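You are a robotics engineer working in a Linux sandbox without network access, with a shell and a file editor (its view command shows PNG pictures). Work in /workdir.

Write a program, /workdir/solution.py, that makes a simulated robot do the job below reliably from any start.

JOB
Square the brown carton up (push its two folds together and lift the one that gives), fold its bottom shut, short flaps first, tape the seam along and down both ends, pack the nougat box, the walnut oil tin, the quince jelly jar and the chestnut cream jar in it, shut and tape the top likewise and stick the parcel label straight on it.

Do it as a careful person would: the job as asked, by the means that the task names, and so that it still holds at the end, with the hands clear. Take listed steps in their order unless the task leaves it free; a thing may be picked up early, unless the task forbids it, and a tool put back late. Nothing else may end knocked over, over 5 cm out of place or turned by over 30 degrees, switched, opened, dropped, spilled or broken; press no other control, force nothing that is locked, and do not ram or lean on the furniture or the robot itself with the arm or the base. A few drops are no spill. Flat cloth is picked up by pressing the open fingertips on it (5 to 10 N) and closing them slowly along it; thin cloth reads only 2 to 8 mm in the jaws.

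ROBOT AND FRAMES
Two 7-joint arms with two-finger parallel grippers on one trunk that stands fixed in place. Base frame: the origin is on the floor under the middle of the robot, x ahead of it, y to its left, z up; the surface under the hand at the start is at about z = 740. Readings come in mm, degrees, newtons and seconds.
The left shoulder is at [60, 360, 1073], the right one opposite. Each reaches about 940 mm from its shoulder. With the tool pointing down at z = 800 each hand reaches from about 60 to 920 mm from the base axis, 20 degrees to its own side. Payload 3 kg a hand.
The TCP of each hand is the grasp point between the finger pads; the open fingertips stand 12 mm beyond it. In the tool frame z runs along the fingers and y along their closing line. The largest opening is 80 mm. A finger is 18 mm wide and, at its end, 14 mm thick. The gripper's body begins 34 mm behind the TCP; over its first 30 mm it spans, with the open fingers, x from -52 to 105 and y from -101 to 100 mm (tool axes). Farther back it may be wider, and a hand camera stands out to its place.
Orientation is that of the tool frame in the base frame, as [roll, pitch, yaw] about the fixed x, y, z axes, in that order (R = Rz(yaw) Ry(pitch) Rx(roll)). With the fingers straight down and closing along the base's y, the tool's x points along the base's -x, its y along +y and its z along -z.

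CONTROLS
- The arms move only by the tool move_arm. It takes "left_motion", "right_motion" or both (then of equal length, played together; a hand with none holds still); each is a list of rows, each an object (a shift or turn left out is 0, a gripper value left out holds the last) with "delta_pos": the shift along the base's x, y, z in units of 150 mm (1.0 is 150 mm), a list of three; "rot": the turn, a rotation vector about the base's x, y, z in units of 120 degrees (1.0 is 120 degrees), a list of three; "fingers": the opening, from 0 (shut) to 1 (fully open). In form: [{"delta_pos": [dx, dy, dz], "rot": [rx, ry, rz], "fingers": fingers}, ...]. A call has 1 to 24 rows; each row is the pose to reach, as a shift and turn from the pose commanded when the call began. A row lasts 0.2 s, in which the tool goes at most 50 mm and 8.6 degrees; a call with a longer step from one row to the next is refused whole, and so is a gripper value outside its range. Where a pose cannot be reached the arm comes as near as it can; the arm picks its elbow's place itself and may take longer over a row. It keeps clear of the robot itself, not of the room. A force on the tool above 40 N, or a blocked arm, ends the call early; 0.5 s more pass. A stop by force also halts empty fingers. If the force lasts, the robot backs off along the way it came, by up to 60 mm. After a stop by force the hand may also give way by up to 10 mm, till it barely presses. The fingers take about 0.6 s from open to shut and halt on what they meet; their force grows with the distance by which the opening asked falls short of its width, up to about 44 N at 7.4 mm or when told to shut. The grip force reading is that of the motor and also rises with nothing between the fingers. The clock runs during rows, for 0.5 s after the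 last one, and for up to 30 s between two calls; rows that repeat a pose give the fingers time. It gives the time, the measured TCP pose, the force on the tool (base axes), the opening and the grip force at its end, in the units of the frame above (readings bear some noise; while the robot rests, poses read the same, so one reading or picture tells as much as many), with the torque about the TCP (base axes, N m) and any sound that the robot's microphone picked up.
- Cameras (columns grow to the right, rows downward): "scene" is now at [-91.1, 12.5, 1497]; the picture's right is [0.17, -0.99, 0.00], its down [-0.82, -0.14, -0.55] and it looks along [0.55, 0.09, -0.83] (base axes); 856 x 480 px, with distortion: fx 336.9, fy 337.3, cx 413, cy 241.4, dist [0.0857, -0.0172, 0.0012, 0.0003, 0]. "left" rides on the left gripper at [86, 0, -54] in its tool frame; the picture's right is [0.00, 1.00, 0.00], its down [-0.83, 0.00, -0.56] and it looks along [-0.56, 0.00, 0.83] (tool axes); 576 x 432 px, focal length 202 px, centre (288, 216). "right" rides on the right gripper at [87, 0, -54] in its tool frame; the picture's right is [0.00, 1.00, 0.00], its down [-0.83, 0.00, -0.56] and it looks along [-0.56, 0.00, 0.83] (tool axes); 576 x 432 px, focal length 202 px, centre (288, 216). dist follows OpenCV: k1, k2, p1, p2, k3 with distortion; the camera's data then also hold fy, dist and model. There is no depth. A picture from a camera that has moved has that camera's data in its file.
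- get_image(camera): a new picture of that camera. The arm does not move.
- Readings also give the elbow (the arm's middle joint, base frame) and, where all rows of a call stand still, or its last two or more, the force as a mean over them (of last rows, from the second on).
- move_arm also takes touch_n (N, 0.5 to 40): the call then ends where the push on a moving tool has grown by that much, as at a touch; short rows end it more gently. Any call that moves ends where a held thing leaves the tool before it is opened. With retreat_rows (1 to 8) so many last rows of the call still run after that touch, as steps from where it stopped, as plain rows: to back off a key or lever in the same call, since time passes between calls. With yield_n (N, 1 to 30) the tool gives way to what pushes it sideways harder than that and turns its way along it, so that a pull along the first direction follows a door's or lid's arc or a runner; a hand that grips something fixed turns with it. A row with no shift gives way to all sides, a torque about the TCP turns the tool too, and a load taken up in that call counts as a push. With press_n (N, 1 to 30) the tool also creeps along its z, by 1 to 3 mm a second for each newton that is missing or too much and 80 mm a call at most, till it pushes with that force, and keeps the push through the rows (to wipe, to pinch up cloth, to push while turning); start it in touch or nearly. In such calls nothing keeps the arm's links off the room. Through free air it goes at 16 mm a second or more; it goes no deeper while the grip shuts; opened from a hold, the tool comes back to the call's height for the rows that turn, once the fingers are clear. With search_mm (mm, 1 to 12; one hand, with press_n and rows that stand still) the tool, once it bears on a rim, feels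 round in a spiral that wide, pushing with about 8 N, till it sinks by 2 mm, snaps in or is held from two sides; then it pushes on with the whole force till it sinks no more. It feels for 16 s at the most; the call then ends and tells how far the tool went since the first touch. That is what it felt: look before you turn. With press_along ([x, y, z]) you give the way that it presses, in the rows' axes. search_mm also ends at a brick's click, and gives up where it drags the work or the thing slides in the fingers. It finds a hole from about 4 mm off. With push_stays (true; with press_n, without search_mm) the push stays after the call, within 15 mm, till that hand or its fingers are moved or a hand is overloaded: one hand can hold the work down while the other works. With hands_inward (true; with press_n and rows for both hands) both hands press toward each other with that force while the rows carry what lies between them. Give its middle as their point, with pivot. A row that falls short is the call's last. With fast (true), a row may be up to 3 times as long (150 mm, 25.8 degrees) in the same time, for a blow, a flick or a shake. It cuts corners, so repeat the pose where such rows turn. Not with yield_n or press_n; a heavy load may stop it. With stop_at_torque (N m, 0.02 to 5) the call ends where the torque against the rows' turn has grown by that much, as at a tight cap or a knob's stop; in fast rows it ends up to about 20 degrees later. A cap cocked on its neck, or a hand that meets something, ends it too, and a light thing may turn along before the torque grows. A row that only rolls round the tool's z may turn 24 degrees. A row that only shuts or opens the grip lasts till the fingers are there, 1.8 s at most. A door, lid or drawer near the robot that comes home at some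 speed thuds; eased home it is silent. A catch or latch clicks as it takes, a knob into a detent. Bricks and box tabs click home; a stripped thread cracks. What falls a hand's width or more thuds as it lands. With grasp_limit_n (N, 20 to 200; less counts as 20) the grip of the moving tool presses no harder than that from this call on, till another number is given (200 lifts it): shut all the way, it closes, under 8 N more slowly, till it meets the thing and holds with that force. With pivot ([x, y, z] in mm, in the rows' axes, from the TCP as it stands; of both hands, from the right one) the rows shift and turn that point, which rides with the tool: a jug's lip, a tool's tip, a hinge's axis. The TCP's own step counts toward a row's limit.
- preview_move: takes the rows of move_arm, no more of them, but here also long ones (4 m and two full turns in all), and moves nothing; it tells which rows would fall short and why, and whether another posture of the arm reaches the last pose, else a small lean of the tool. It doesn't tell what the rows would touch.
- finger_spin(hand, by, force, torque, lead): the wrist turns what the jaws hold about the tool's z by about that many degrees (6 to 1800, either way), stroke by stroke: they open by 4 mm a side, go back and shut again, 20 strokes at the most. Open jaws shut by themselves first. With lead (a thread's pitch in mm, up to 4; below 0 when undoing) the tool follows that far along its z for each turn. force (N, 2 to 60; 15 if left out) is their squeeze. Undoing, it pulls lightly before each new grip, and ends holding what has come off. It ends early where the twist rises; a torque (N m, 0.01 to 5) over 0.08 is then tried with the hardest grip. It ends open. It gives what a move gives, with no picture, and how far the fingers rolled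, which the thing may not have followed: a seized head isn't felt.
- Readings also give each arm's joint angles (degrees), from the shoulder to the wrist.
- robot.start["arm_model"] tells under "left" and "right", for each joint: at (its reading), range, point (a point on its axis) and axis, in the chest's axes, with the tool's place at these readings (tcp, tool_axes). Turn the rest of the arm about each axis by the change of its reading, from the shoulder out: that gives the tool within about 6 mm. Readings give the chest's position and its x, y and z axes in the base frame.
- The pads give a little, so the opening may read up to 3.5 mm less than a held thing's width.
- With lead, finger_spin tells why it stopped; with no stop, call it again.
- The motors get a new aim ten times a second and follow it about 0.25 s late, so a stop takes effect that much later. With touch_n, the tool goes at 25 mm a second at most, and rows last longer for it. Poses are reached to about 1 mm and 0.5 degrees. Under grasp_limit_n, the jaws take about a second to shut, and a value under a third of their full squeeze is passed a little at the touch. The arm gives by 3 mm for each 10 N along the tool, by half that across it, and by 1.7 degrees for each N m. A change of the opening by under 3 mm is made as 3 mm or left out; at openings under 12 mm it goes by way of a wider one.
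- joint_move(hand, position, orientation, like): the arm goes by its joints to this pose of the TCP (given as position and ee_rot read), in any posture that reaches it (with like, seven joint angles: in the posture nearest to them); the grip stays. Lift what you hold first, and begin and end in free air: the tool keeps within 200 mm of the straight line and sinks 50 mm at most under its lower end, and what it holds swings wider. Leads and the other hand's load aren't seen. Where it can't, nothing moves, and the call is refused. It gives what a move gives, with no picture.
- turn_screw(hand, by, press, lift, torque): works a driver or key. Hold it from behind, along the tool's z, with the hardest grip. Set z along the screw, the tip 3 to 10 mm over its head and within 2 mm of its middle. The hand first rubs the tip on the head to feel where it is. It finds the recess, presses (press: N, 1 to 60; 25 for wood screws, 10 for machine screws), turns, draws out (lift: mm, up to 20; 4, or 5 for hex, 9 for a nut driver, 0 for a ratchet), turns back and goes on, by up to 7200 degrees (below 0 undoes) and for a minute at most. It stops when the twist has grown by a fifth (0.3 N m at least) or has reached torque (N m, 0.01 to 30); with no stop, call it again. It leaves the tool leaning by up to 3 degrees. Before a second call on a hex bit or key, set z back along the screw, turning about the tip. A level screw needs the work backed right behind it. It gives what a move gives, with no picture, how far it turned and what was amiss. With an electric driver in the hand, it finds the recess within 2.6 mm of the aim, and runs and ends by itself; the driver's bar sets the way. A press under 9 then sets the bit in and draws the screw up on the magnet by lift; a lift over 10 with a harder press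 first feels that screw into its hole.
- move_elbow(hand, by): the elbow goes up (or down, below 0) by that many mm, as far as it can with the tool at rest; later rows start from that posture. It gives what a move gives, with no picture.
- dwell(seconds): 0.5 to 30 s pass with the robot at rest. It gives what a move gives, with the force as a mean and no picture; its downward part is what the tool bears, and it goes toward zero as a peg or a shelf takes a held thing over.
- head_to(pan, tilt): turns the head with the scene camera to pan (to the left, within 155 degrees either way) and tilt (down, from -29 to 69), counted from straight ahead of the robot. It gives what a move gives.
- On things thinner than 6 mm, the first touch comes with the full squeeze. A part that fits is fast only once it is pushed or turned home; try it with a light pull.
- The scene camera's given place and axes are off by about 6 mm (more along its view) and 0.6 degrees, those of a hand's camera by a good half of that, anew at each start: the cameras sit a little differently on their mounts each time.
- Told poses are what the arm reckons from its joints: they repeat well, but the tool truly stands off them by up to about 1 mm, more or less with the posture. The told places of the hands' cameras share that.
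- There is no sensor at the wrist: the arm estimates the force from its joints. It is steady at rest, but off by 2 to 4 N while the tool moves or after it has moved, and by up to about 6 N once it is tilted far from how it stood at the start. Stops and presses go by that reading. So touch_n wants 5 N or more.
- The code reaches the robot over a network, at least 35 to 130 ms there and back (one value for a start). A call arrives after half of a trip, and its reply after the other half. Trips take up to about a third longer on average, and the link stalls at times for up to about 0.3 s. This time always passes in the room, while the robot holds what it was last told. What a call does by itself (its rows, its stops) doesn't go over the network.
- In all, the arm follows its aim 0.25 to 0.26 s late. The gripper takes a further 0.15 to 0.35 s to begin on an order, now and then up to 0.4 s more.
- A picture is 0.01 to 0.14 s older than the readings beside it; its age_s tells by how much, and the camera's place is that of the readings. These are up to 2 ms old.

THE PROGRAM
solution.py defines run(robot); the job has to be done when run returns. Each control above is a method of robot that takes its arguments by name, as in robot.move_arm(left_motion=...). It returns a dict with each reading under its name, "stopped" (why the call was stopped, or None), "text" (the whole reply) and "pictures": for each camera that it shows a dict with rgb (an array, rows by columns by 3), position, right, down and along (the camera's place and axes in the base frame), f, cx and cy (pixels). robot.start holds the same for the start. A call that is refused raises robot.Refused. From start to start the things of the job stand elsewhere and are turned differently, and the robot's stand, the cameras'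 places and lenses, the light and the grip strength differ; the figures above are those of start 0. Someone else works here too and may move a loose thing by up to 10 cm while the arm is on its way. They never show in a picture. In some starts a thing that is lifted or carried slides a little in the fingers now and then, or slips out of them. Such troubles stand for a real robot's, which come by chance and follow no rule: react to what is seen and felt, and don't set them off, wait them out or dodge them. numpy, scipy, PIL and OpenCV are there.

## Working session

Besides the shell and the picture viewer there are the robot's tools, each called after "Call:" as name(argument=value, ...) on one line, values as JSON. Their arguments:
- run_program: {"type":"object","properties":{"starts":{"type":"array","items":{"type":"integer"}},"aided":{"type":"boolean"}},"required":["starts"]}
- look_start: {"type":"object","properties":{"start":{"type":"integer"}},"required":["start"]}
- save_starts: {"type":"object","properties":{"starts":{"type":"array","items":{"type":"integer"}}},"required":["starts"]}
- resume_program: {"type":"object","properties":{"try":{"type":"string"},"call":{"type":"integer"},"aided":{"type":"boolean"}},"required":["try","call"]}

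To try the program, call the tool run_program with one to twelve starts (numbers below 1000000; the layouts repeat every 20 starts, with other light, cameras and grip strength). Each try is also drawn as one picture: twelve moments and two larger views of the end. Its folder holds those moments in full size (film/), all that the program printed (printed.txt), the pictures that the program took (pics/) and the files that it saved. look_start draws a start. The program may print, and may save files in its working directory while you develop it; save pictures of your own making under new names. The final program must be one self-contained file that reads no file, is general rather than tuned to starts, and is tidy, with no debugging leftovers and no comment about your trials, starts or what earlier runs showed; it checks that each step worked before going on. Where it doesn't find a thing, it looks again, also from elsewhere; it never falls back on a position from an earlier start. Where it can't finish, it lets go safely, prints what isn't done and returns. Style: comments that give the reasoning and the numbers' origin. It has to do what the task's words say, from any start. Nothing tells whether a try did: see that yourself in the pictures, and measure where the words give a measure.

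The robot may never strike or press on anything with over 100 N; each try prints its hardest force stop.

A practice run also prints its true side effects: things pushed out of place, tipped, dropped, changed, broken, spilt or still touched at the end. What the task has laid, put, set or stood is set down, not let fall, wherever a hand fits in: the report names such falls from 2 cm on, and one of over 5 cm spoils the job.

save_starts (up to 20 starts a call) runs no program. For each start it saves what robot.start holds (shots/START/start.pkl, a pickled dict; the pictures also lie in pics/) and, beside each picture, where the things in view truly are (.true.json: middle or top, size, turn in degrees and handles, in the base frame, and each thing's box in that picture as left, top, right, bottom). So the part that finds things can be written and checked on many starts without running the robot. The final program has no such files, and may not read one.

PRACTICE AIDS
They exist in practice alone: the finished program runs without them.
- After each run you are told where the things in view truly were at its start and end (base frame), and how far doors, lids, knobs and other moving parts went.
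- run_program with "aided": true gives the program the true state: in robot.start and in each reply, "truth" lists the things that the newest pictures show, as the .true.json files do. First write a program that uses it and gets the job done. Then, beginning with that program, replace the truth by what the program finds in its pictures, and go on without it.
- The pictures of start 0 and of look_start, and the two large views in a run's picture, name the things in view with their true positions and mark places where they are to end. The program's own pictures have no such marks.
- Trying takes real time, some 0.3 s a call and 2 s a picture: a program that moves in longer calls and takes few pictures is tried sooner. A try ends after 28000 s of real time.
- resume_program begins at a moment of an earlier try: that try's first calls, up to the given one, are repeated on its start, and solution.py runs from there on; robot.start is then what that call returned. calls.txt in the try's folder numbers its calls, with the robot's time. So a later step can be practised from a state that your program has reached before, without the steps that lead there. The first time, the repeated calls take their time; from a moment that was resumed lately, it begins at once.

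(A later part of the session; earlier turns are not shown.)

View /workdir/v/all0.jpg

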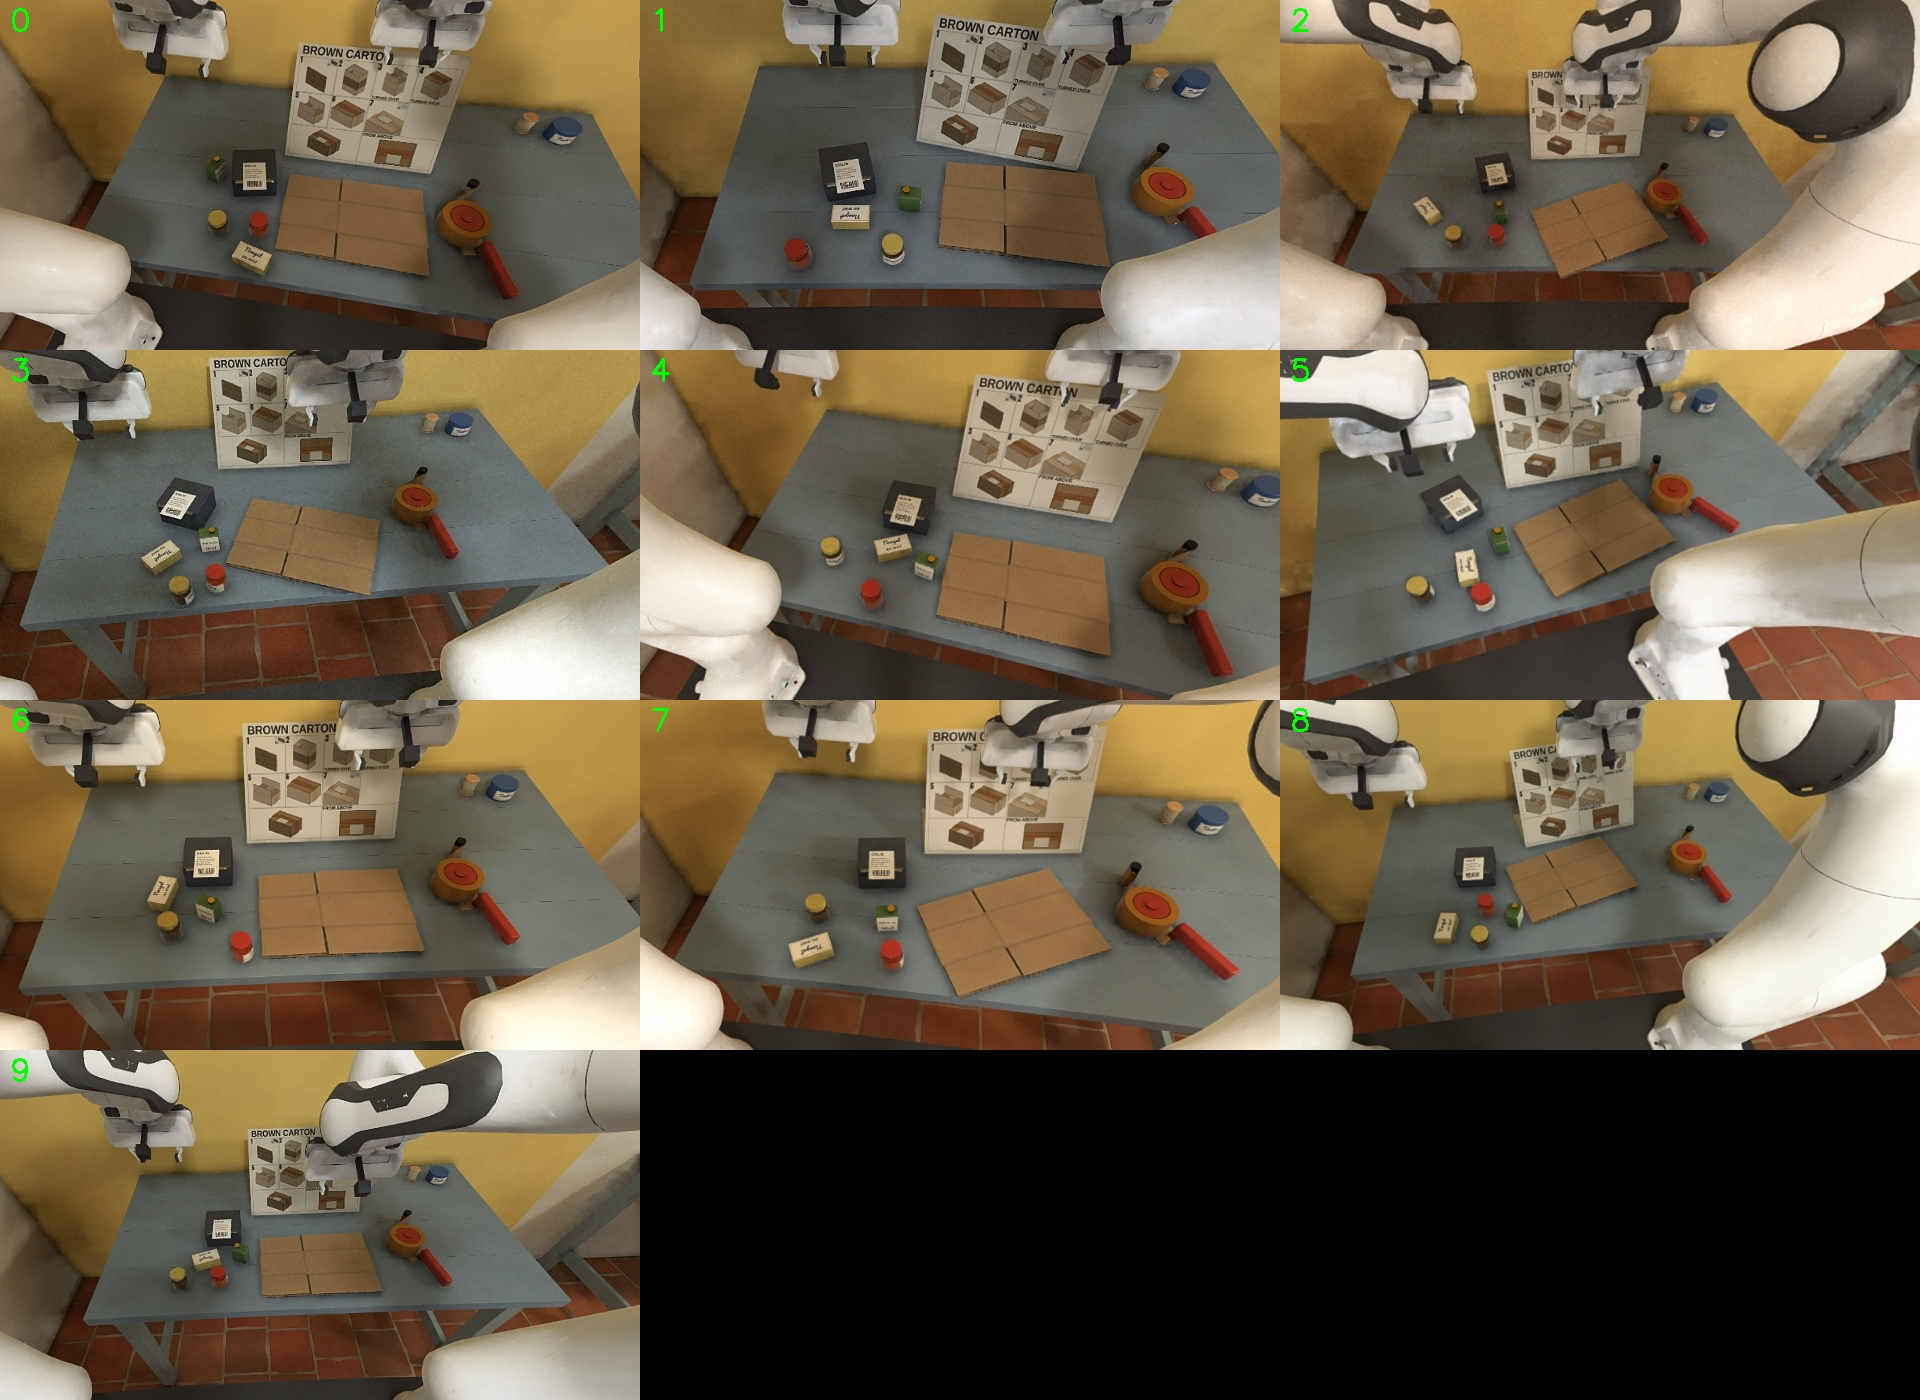

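View /workdir/v/all1.jpg

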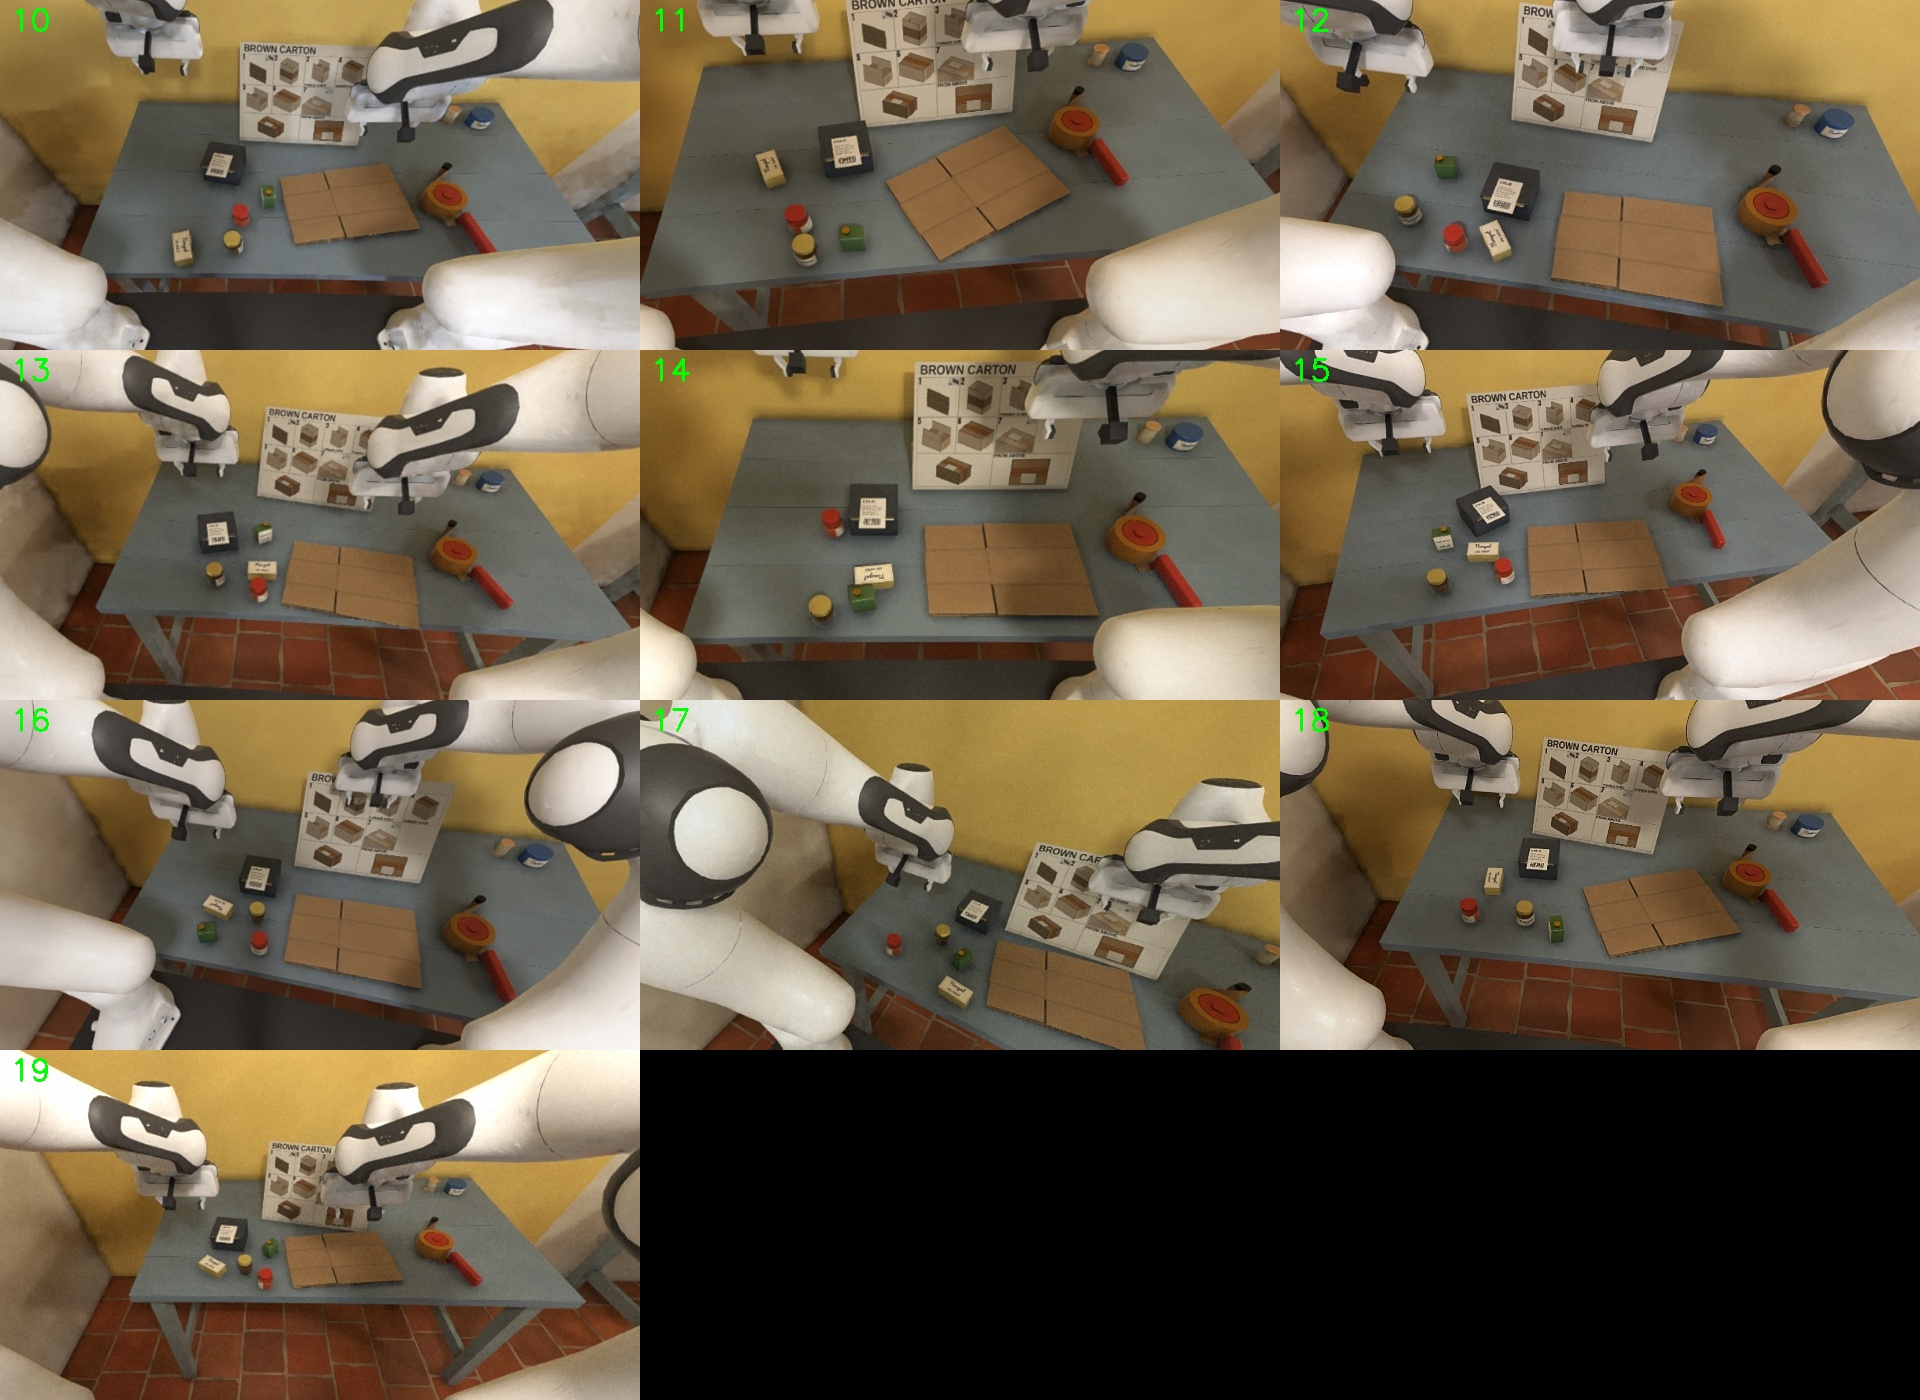

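```bash
mkdir -p /workdir/dev && cd /workdir && cat > dev/kin.py <<'E'
import numpy as np, pickle
from scipy.spatial.transform import Rotation as Rot
S=pickle.load(open('/workdir/shots/0/start.pkl','rb'))
class Arm:
    def __init__(s,hand,start=S):
        m=start['arm_model'][hand]
        s.at=np.radians(m['at']); s.rng=np.radians(m['range']); s.pt=np.array(m['point'])+np.array(start['chest position'])
        s.ax=np.array(m['axis']); s.ax/=np.linalg.norm(s.ax,axis=1)[:,None]
        s.tcp=np.array(m['tcp'])+np.array(start['chest position']); s.R=np.array(m['tool_axes']).T
    def fk(s,q):
        R=np.eye(3); t=np.zeros(3); pts=[];axs=[]
        for i in range(7):
            pts.append(R@s.pt[i]+t); axs.append(R@s.ax[i])
            a=s.ax[i]; th=q[i]-s.at[i]
            K=np.array([[0,-a[2],a[1]],[a[2],0,-a[0]],[-a[1],a[0],0]])
            Ri=np.eye(3)+np.sin(th)*K+(1-np.cos(th))*K@K
            t=R@(s.pt[i]-Ri@s.pt[i])+t; R=R@Ri
        return R@s.tcp+t,R@s.R,np.array(pts),np.array(axs)
    def ik(s,p,R,q0,n=100,qn=None):
        q=np.array(q0,float)
        for k in range(n):
            pp,RR,pts,axs=s.fk(q)
            e=np.r_[(p-pp)/300,Rot.from_matrix(R@RR.T).as_rotvec()]
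            if np.abs(e).max()<1e-4 and k>3: break
            J=np.vstack([np.cross(axs,pp-pts).T/300,axs.T])
            Ji=J.T@np.linalg.inv(J@J.T+1e-3*np.eye(6))
            mid=s.rng.mean(1); half=(s.rng[:,1]-s.rng[:,0])/2
            g=-0.2*((q-mid)/half)**5
            dq=Ji@e+(np.eye(7)-Ji@J)@g*(k<n-10)
            q=np.clip(q+dq*min(1,0.3/np.abs(dq).max()),s.rng[:,0],s.rng[:,1])
        return q,np.linalg.norm(e[:3])*300,np.degrees(np.linalg.norm(e[3:]))
E
cat > dev/lib0.py <<'E'
import numpy as np, cv2, time, pickle
from scipy.spatial.transform import Rotation as Rot
np.set_printoptions(precision=1,suppress=True,linewidth=160)
def unit(v):
    v=np.asarray(v,float); return v/np.linalg.norm(v)
def rot(axis,deg): return Rot.from_rotvec(unit(axis)*np.radians(deg)).as_matrix()
X,Y,Z=np.eye(3)
DOWN=np.diag([-1.,1,-1])
def frame(z,x):
    z=unit(z); x=unit(np.asarray(x,float)-z*np.dot(x,z)); return np.column_stack([x,np.cross(z,x),z])
class Bot:
    def __init__(s,robot):
        s.r=robot; s.last=robot.start; s.cmd={h:s.meas(h) for h in('left','right')}
    def meas(s,h):
        return np.array(s.last[h+'_position'],float),Rot.from_euler('xyz',s.last[h+'_ee_rot'],degrees=True).as_matrix()
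    def show(s,tag=''):
        l=s.last
        print(tag,'t',l['t'],l['stopped'])
        for h in('left','right'):
            print('   ',h,l[h+'_position'],l[h+'_ee_rot'],'F',l[h+'_ft_force'],'T',l[h+'_ft_torque'],'w',l[h+'_gripper_width'],'q',l[h+'_joint angles'])
    def play(s,paths,fingers={},**kw):
        n=len(next(iter(paths.values())))
        for a in range(0,n,24):
            args={}
            for h,P in paths.items():
                p0,R0=s.cmd[h]; rows=[]
                for p,R in P[a:a+24]:
                    row={'delta_pos':((p-p0)/150).tolist(),'rot':(Rot.from_matrix(R@R0.T).as_rotvec(degrees=True)/120).tolist()}
                    if h in fingers: row['fingers']=fingers[h]/80
                    rows.append(row)
                args[h+'_motion']=rows
            s.last=s.r.move_arm(**args,**kw)
            for h,P in paths.items():
                s.cmd[h]=s.meas(h) if s.last['stopped'] else P[a:a+24][-1]
            if s.last['stopped']: break
        return s.last
    def go(s,step=40,turn=8,fingers={},n=1,**kw):
        goals={h:kw.pop(h) for h in('left','right') if h in kw}
        for h,(p,R) in goals.items():
            p0,R0=s.cmd[h]
            n=max(n,int(np.ceil(np.linalg.norm(p-p0)/step)),int(np.ceil(np.degrees(Rot.from_matrix(R@R0.T).magnitude())/turn)))
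        paths={}
        for h,(p,R) in goals.items():
            p0,R0=s.cmd[h]; rv=Rot.from_matrix(R@R0.T).as_rotvec()
            paths[h]=[(p0+(np.asarray(p,float)-p0)*k/n,Rot.from_rotvec(rv*k/n).as_matrix()@R0) for k in range(1,n+1)]
        return s.play(paths,fingers,**kw)
    def pic(s,c):
        r=s.r.get_image(camera=c); s.img=r
        return r['pictures'][c]
    def look(s,h,cam,target,R=None,up=-X):
        a=unit(np.asarray(target,float)-cam)
        Rc=frame(a,up); Rt=Rc@frame([-.5626,0,.8268],X).T
        return np.asarray(cam,float)-Rt@np.array([86.,0,-54]),Rt
E
cat dev/lib0.py > solution.py; cat >> solution.py <<'E'
def run(robot):
    b=Bot(robot)
    print(robot.start.get('truth'))
    A=np.array
    b.go(right=b.look('right',A([500,-140,980.]),[712,-142,860]),left=b.look('left',A([440,140,950.]),[490,140,800]))
    print(b.last['text']); print(b.last.keys(), b.last['pictures'].keys())
    b.pic('right'); b.pic('left'); b.pic('scene')
    b.go(right=b.look('right',A([560,-60,930.]),[712,-60,880],up=-Z),left=b.look('left',A([330,140,900.]),[480,140,800]));b.show()
    b.pic('right'); b.pic('left')
    b.go(right=b.look('right',A([560,-220,930.]),[712,-220,880],up=-Z),left=b.look('left',A([440,300,900.]),[470,140,800],up=Y));b.show()
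    b.pic('right'); b.pic('left')
    b.go(right=b.look('right',A([400,-300,1000.]),[420,-300,740]));b.show()
    b.go(right=b.look('right',A([400,-414,960.]),[402,-414,740]));b.show()
    b.pic('right')
    b.go(right=b.look('right',A([460,-400,910.]),[462,-400,740]));b.show()
    b.pic('right')
    b.go(right=b.look('right',A([430,-270,920.]),[450,-400,770],up=Y*.7-X));b.show()
    b.pic('right')
    b.go(right=b.look('right',A([430,-400,1000.]),[450,-400,770]));b.show()
    b.go(right=b.look('right',A([430,-560,900.]),[450,-400,770],up=-Y));b.show()
    b.pic('right')
    b.go(right=b.look('right',A([430,-400,1000.]),[450,-400,770]));b.show()
    b.go(right=b.look('right',A([410,-130,1000.]),[412,-130,740]));b.show()
    b.pic('right')
    b.go(right=b.look('right',A([180,-130,860.]),[330,-130,740]));b.show()
    b.pic('right');b.pic('scene')
E
```

```text
(no output)
```

Call:
run_program(starts=[0], aided=true)

```text
start 0: the program ran to its end; ended at 31 s after 26 calls; force stops 0; side effects: none; picture: runs/003_start0/film.png
truly, at the start (base frame, mm): brown carton middle [420.0, -57.0, 742.0], turned -92.0 degrees; nougat box middle [260.0, 105.0, 757.0], turned -107.0 degrees; brown carton inside top [376.0, -56.0, 818.0], turned -92.0 degrees; walnut oil tin middle [510.0, 254.0, 773.0], turned -23.0 degrees; quince jelly jar middle [346.0, 102.0, 771.0], turned 167.0 degrees; chestnut cream jar middle [334.0, 205.0, 771.0], turned 157.0 degrees; parcel label middle [468.0, 135.0, 815.0], turned -79.0 degrees; leaflet middle [712.0, -142.0, 873.0], turned -91.0 degrees; brown carton back top flap middle [504.0, -210.0, 751.0], turned to 0.0 degrees (shut 90.0, open 0.0); label feeder middle [506.0, 142.0, 777.0], turned -79.0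 degrees; brown carton front top flap middle [509.0, -60.0, 742.0], turned to 0.0 degrees (shut 90.0, open 0.0); brown carton left top flap middle [506.0, -25.0, 748.0], turned to 0.0 degrees (shut 90.0, open 0.0); brown carton back wall middle [416.0, -207.0, 751.0], turned to 178.0 degrees (shut 90.0, open 0.0); brown carton left wall middle [421.0, -22.0, 748.0], turned to 2.0 degrees (shut 90.0, open 0.0); red tape gun middle [402.0, -414.0, 769.0], turned 13.0 degrees; brown carton back bottom flap middle [327.0, -204.0, 751.0], turned to 0.0 degrees (shut 90.0, open 0.0)
truly, at the end (base frame, mm): brown carton middle [420.0, -57.0, 742.0], turned -92.0 degrees; nougat box middle [260.0, 105.0, 757.0], turned -107.0 degrees; brown carton inside top [376.0, -56.0, 818.0], turned -92.0 degrees; walnut oil tin middle [510.0, 254.0, 773.0], turned -23.0 degrees; quince jelly jar middle [346.0, 102.0, 771.0], turned 167.0 degrees; chestnut cream jar middle [334.0, 205.0, 771.0], turned 157.0 degrees; parcel label middle [468.0, 135.0, 815.0], turned -79.0 degrees; brown carton back bottom flap middle [327.0, -204.0, 751.0], turned to 0.0 degrees (shut 90.0, open 0.0); brown carton front bottom flap middle [332.0, -55.0, 742.0], turned to 0.0 degrees (shut 90.0, open 0.0); label feeder middle [506.0, 142.0, 777.0], turned -79.0 degrees; brown carton right bottom flap middle [330.0, -240.0, 744.0], turned to -0.0 degrees (shut 90.0, open 0.0); brown carton left bottom flap middle [337.0, -20.0, 748.0], turned to 0.0 degrees (shut 90.0, open 0.0); brown carton back wall middle [416.0, -207.0, 751.0], turned to 178.0 degrees (shut 90.0, open 0.0); brown carton left wall middle [421.0, -22.0, 748.0], turned to 2.0 degrees (shut 90.0, open 0.0); brown carton back top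 flap middle [504.0, -210.0, 751.0], turned to 0.0 degrees (shut 90.0, open 0.0); brown carton front top flap middle [509.0, -60.0, 742.0], turned to 0.0 degrees (shut 90.0, open 0.0)
truly, parts that move: brown carton back top flap turns from 90 (shut) to 0 (open) degrees: 0 at the start, 0 to 0 on the way, 0 at the end; brown carton front top flap turns from 90 (shut) to 0 (open) degrees: 0 at the start, 0 to 0 on the way, 0 at the end; brown carton left top flap turns from 90 (shut) to 0 (open) degrees: 0 at the start, 0 to 0 on the way, 0 at the end; brown carton back wall turns from 90 (shut) to 0 (open) degrees: 178 at the start, 178 to 178 on the way, 178 at the end; brown carton left wall turns from 90 (shut) to 0 (open) degrees: 2 at the start, 2 to 2 on the way, 2 at the end; brown carton back bottom flap turns from 90 (shut) to 0 (open) degrees: 0 at the start, 0 to 0 on the way, 0 at the end; brown carton left bottom flap turns from 90 (shut) to 0 (open) degrees: 0 at the start, 0 to 0 on the way, 0 at the end; brown carton front bottom flap turns from 90 (shut) to 0 (open) degrees: 0 at the start, 0 to 0 on the way, 0 at the end
1]
 t 13.6 None
    left [444.8, 199.8, 884.2] [161.8, 21.5, 83.3] F [-1.3, -0.8, 2.0] T [0.28, -0.13, 0.11] w 80.0 q [-45.5, 20.2, 56.8, 136.2, -164.8, -13.7, 79.3]
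    right [441.0, -413.6, 867.5] [179.6, -33.8, -179.9] F [-0.4, -0.9, -1.0] T [0.03, 0.29, 0.1] w 80.0 q [-14.2, 12.2, 7.6, 134.7, -5.2, 66.9, -2.8]
 t 14.7 None
    left [444.6, 199.8, 884.3] [161.8, 21.4, 83.3] F [-1.2, -1.0, 2.2] T [0.29, -0.19, 0.01] w 80.0 q [-45.5, 20.1, 56.8, 136.2, -164.7, -13.7, 79.3]
    right [501.2, -400.2, 817.4] [179.8, -33.9, 180.0] F [0.9, 0.2, -1.6] T [0.03, 0.31, 0.18] w 80.0 q [-12.0, 26.2, 7.7, 122.2, -6.0, 65.9, 0.1]
 t 16.9 None
    left [444.8, 199.5, 884.2] [161.9, 21.5, 83.3] F [-1.2, -0.6, 3.3] T [0.28, -0.07, 0.07] w 80.0 q [-45.5, 20.2, 56.8, 136.2, -164.7, -13.7, 79.2]
    right [474.3, -343.1, 866.1] [-147.6, -5.9, 141.3] F [-0.2, -0.1, -2.8] T [0.04, 0.22, 0.04] w 80.0 q [5.1, 13.3, 3.9, 133.6, -20.4, 63.2, 60.3]
 t 18.9 None
    left [444.7, 199.7, 884.2] [161.8, 21.5, 83.3] F [-1.7, -0.7, 2.6] T [0.19, -0.11, 0.1] w 80.0 q [-45.5, 20.2, 56.8, 136.2, -164.7, -13.7, 79.2]
    right [478.7, -399.8, 911.1] [179.6, -29.1, -179.7] F [0.6, 0.8, -2.3] T [-0.09, 0.41, 0.12] w 80.0 q [-7.7, 9.1, 3.1, 130.2, -2.6, 69.8, -3.2]
 t 22.1 None
    left [444.9, 199.5, 884.1] [161.8, 21.5, 83.3] F [-0.8, -1.5, 2.8] T [0.3, -0.13, 0.14] w 80.0 q [-45.5, 20.2, 56.8, 136.2, -164.7, -13.7, 79.2]
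    right [434.3, -461.8, 873.1] [-170.6, 16.4, -87.1] F [-0.1, -0.5, 1.3] T [-0.11, 0.15, 0.09] w 80.0 q [-7.5, -3.2, -10.0, 157.6, 40.8, 28.2, -145.8]
 t 25.6 None
    left [445.0, 199.7, 884.1] [161.8, 21.5, 83.3] F [-0.7, -1.0, 2.9] T [0.23, -0.02, 0.11] w 80.0 q [-45.5, 20.2, 56.8, 136.2, -164.6, -13.7, 79.1]
    right [478.8, -399.4, 910.4] [179.9, -29.4, -179.9] F [-0.2, 0.0, -2.1] T [0.0, 0.26, 0.0] w 80.0 q [-7.3, 9.2, 2.8, 130.1, -2.7, 70.0, -2.9]
 t 27.7 None
    left [444.6, 199.7, 884.3] [161.8, 21.5, 83.3] F [-1.6, -0.7, 3.4] T [0.25, -0.19, 0.12] w 80.0 q [-45.6, 20.1, 56.8, 136.2, -164.6, -13.7, 79.0]
    right [451.5, -129.4, 907.1] [-179.8, -33.9, -180.0] F [0.1, -0.2, -2.2] T [-0.06, 0.22, 0.09] w 80.0 q [6.4, 16.4, 19.3, 122.5, 9.3, 73.1, 21.3]
 t 31.1 None
    left [444.8, 199.6, 884.1] [161.9, 21.5, 83.3] F [-0.7, 0.0, 1.4] T [0.11, -0.14, 0.12] w 80.0 q [-45.6, 20.1, 56.8, 136.2, -164.5, -13.7, 79.0]
    right [277.6, -131.0, 833.7] [180.0, 17.1, -179.9] F [-0.1, 0.9, 1.7] T [-0.11, -0.01, 0.13] w 80.0 q [-30.1, -14.7, 100.9, 173.5, 44.2, -2.6, 27.5]
```

```bash
cd /workdir; ls runs/003_start0 runs/003_start0/pics runs/003_start0/film; cat runs/003_start0/calls.txt | cut -c1-200; head -c 6000 runs/003_start0/printed.txt | tail -c 2500
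```

```text
runs/003_start0:
calls.txt
film
film.png
pics
printed.txt
solution.py

runs/003_start0/film:
00_0s.png
01_3s.png
02_3s.png
03_9s.png
04_15s.png
05_15s.png
06_22s.png
07_22s.png
08_28s.png
09_31s.png
10_31s.png
11_31s.png

runs/003_start0/pics:
000_left.json
000_left.png
000_right.json
000_right.png
000_scene.json
000_scene.png
002_right.json
002_right.png
003_left.json
003_left.png
004_scene.json
004_scene.png
006_right.json
006_right.png
007_left.json
007_left.png
010_right.json
010_right.png
011_left.json
011_left.png
014_right.json
014_right.png
017_right.json
017_right.png
019_right.json
019_right.png
023_right.json
023_right.png
027_right.json
027_right.png
029_right.json
029_right.png
030_scene.json
030_scene.png
1 2.2 s move_arm
2 2.3 s get_image
3 2.4 s get_image
4 2.6 s get_image
5 5.1 s move_arm
6 5.2 s get_image
7 5.3 s get_image
8 9.2 s move_arm
9 9.3 s get_image
10 9.4 s get_image
11 12.1 s move_arm
12 13.6 s move_arm
13 13.7 s get_image
14 14.7 s move_arm
15 14.9 s get_image
16 16.9 s move_arm
17 17.0 s get_image
18 18.9 s move_arm
19 22.1 s move_arm
20 22.2 s get_image
21 25.6 s move_arm
22 27.7 s move_arm
23 27.8 s get_image
24 31.1 s move_arm
25 31.2 s get_image
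26 31.4 s get_image
, [0.0001, 1.0, 0.0], [0.0001, 0.0, 1.0]]
head pan, tilt: [9.7, 56.4]
dict_keys(['stopped', 'text', 't', 'left_position', 'left_ee_rot', 'left_ft_force', 'left_ft_torque', 'left_gripper_width', 'left_grasp_force', 'left_joint angles', 'left_elbow', 'right_position', 'right_ee_rot', 'right_ft_force', 'right_ft_torque', 'right_gripper_width', 'right_grasp_force', 'right_joint angles', 'right_elbow', "left joints allow a turn about the tool's z of", "right joints allow a turn about the tool's z of", 'chest position', 'chest axes', 'head pan, tilt', 'truth', 'pictures']) dict_keys([])
 t 5.1 None
    left [429.8, 139.2, 882.1] [-179.9, 22.1, -179.9] F [-0.9, -0.9, -0.2] T [0.12, -0.24, 0.16] w 80.0 q [18.2, 0.4, 6.4, 155.2, -65.6, 9.8, 88.3]
    right [661.8, -60.9, 940.1] [-180.0, 37.8, 179.9] F [-0.8, 1.2, 2.2] T [-0.21, 0.11, -0.15] w 80.0 q [32.7, 22.9, -9.1, 116.3, -62.1, 13.3, 83.2]
 t 9.2 None
    left [444.8, 199.6, 884.2] [161.8, 21.5, 83.3] F [-1.1, -0.4, 1.7] T [0.09, -0.17, 0.1] w 80.0 q [-45.5, 20.2, 56.8, 136.2, -164.8, -13.7, 79.4]
    right [660.9, -219.9, 939.5] [-180.0, 37.8, 179.9] F [-1.8, 1.9, 3.4] T [-0.28, 0.02, -0.04] w 80.0 q [24.9, 17.7, -19.5, 126.0, -74.4, -0.8, 82.9]
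 t 12.1 None
    left [444.9, 199.6, 884.2] [161.8, 21.5, 83.3] F [-1.7, -0.8, 2.2] T [0.23, -0.18, 0.07] w 80.0 q [-45.5, 20.2, 56.8, 136.2, -164.8, -13.7, 79.3]
    right [447.6, -299.4, 911.3] [179.9, -29.9, 179.8] F [-0.8, 0.1, -1.8] T [-0.04, 0.27, 0.16] w 80.0 q [-7.8, 5.6, 15.1, 135.5, 2.7, 68.9, 6.1]
 t 13.6 None
    left [444.8, 199.8, 884.2] [161.8, 21.5, 83.3] F [-1.3, -0.8, 2.0] T [0.28, -0.13, 0.11] w 80.0 q [-45.5, 20.2, 56.8, 136.2, -164.8, -13.7, 79.3]
    right [441.0, -413.6, 867.5] [179.6, -33.8, -179.9] F [-0.4, -0.9, -1.0] T [0.03, 0.29, 0.1] w 80.0 q [-14.2, 12.2, 7.6, 134.7, -5.2, 66.9, -2.8]
 t 14.7 None
    left [444.6, 199.8, 884.3] [161.8, 21.4, 83.3] F [-1.2, -1.0, 2.2] T [0.29, -0.19, 0.01] w 80.0 q [-45.5, 20.1, 56.8, 136.2, -164.7, -13.7, 79.3]
    right [501.2, -400.2, 817.4] [179.8, -33.9, 180.0] F [0.9, 0.2, -1.6] T [0.03, 0.31, 0.18] w 80.0 q [-12.0, 26.2, 7.7, 122.2, -6.0, 65.9, 0.1]
 t 16.9 None
    left [444.8, 199.5, 884.2] [161.9, 21.5, 83.3] F [-1.2, -0.6, 3.3] T [0.28, -0.07, 0.07] w 80.0 q [-45.5, 20.2, 56.8, 136.2, -164.7, -13.7, 79.2]
    right [474.3, -343.1, 866.1] [-147.6, -5.9, 141.3] F [-0.2, -0.1, -2.8] T [0.04, 0.22, 0.04] w 80.0 q [5.1, 13.3, 3.9, 133.6, -20.4, 63.2, 60.3]
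 t 18.9 None
    left [444.7, 199.7, 884.2] 
```

View /workdir/runs/003_start0/film.png

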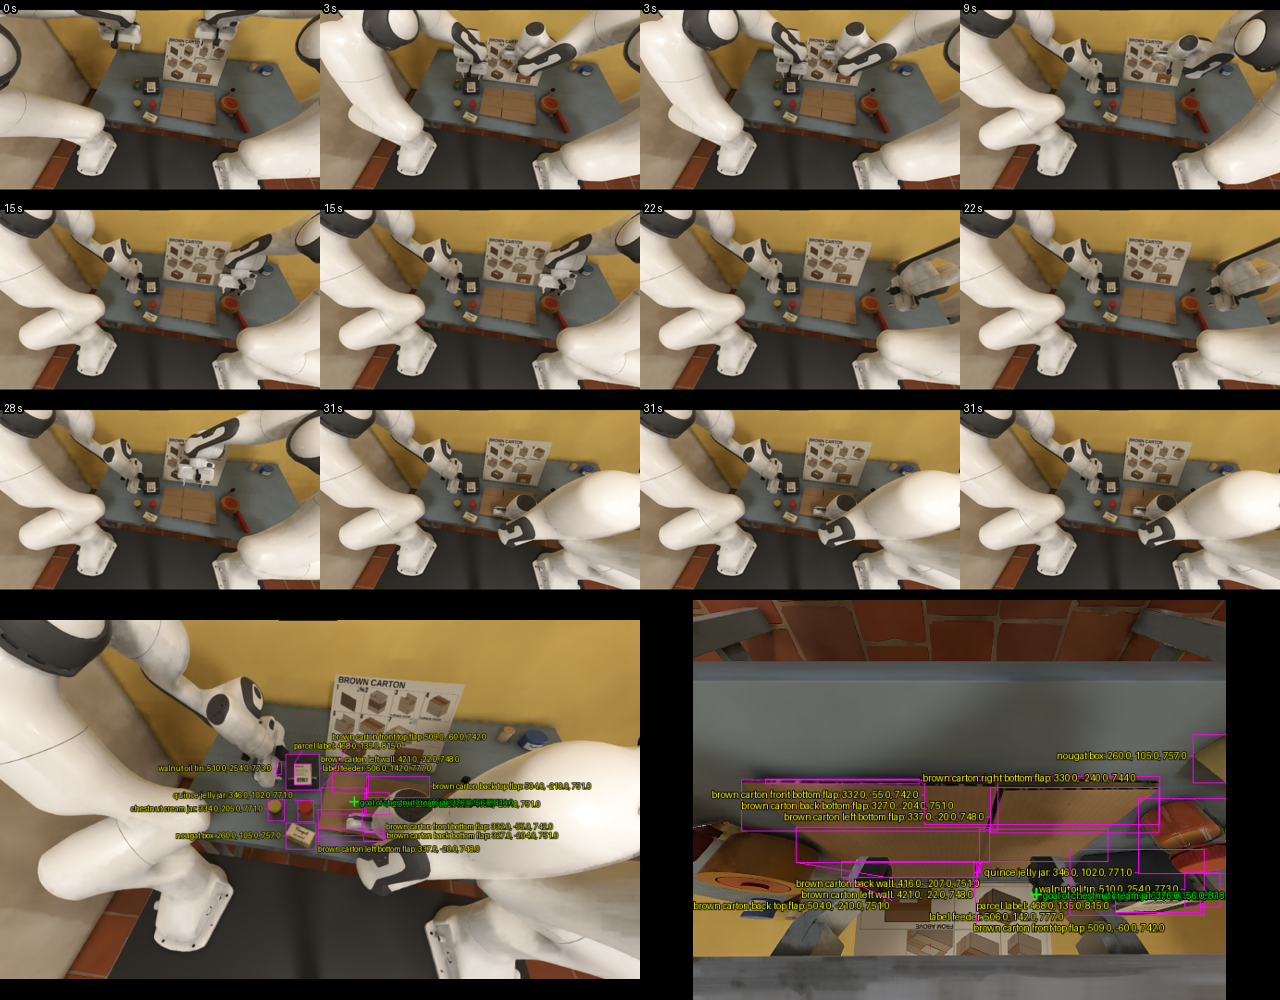

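```bash
cd /workdir; cat > dev/m.py <<'E'
#!/usr/bin/env python3
"""montage: m.py out cols scale [r] files"""
import sys,cv2,numpy as np,os
out,cols,sc=sys.argv[1],int(sys.argv[2]),float(sys.argv[3]); fs=sys.argv[4:]
r=False
if fs[0]=='r': r=True; fs=fs[1:]
ims=[]
for f in fs:
    im=cv2.imread(f)
    if r and 'scene' not in f: im=im[::-1,::-1].copy()
    if 'scene' in f and os.environ.get('CROP'):
        a=[int(v) for v in os.environ['CROP'].split(',')]; im=im[a[1]:a[3],a[0]:a[2]]
    g=float(os.environ.get('GAM',0.8))
    im=(255*(im/255.)**g).astype(np.uint8)
    im=cv2.resize(im,None,fx=sc,fy=sc,interpolation=cv2.INTER_CUBIC if sc>1 else cv2.INTER_AREA)
    cv2.putText(im,os.path.basename(f)[:-4],(5,16),0,.5,(0,255,0),1); ims.append(im)
H=max(i.shape[0] for i in ims);W=max(i.shape[1] for i in ims)
rows=(len(ims)+cols-1)//cols
M=np.zeros((H*rows,W*cols,3),np.uint8)
for k,i in enumerate(ims): M[k//cols*H:k//cols*H+i.shape[0],k%cols*W:k%cols*W+i.shape[1]]=i
cv2.imwrite('/workdir/v/'+out+'.jpg',M,[1,92])
E
chmod +x dev/m.py; P=runs/003_start0/pics; dev/m.py a 2 1.5 r $P/002_right.png $P/006_right.png $P/010_right.png $P/029_right.png; dev/m.py b 2 1.5 r $P/014_right.png $P/017_right.png $P/019_right.png $P/023_right.png;  dev/m.py c 2 1.5 r $P/003_left.png $P/007_left.png $P/011_left.png $P/027_right.png
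```

```text
(no output)
```

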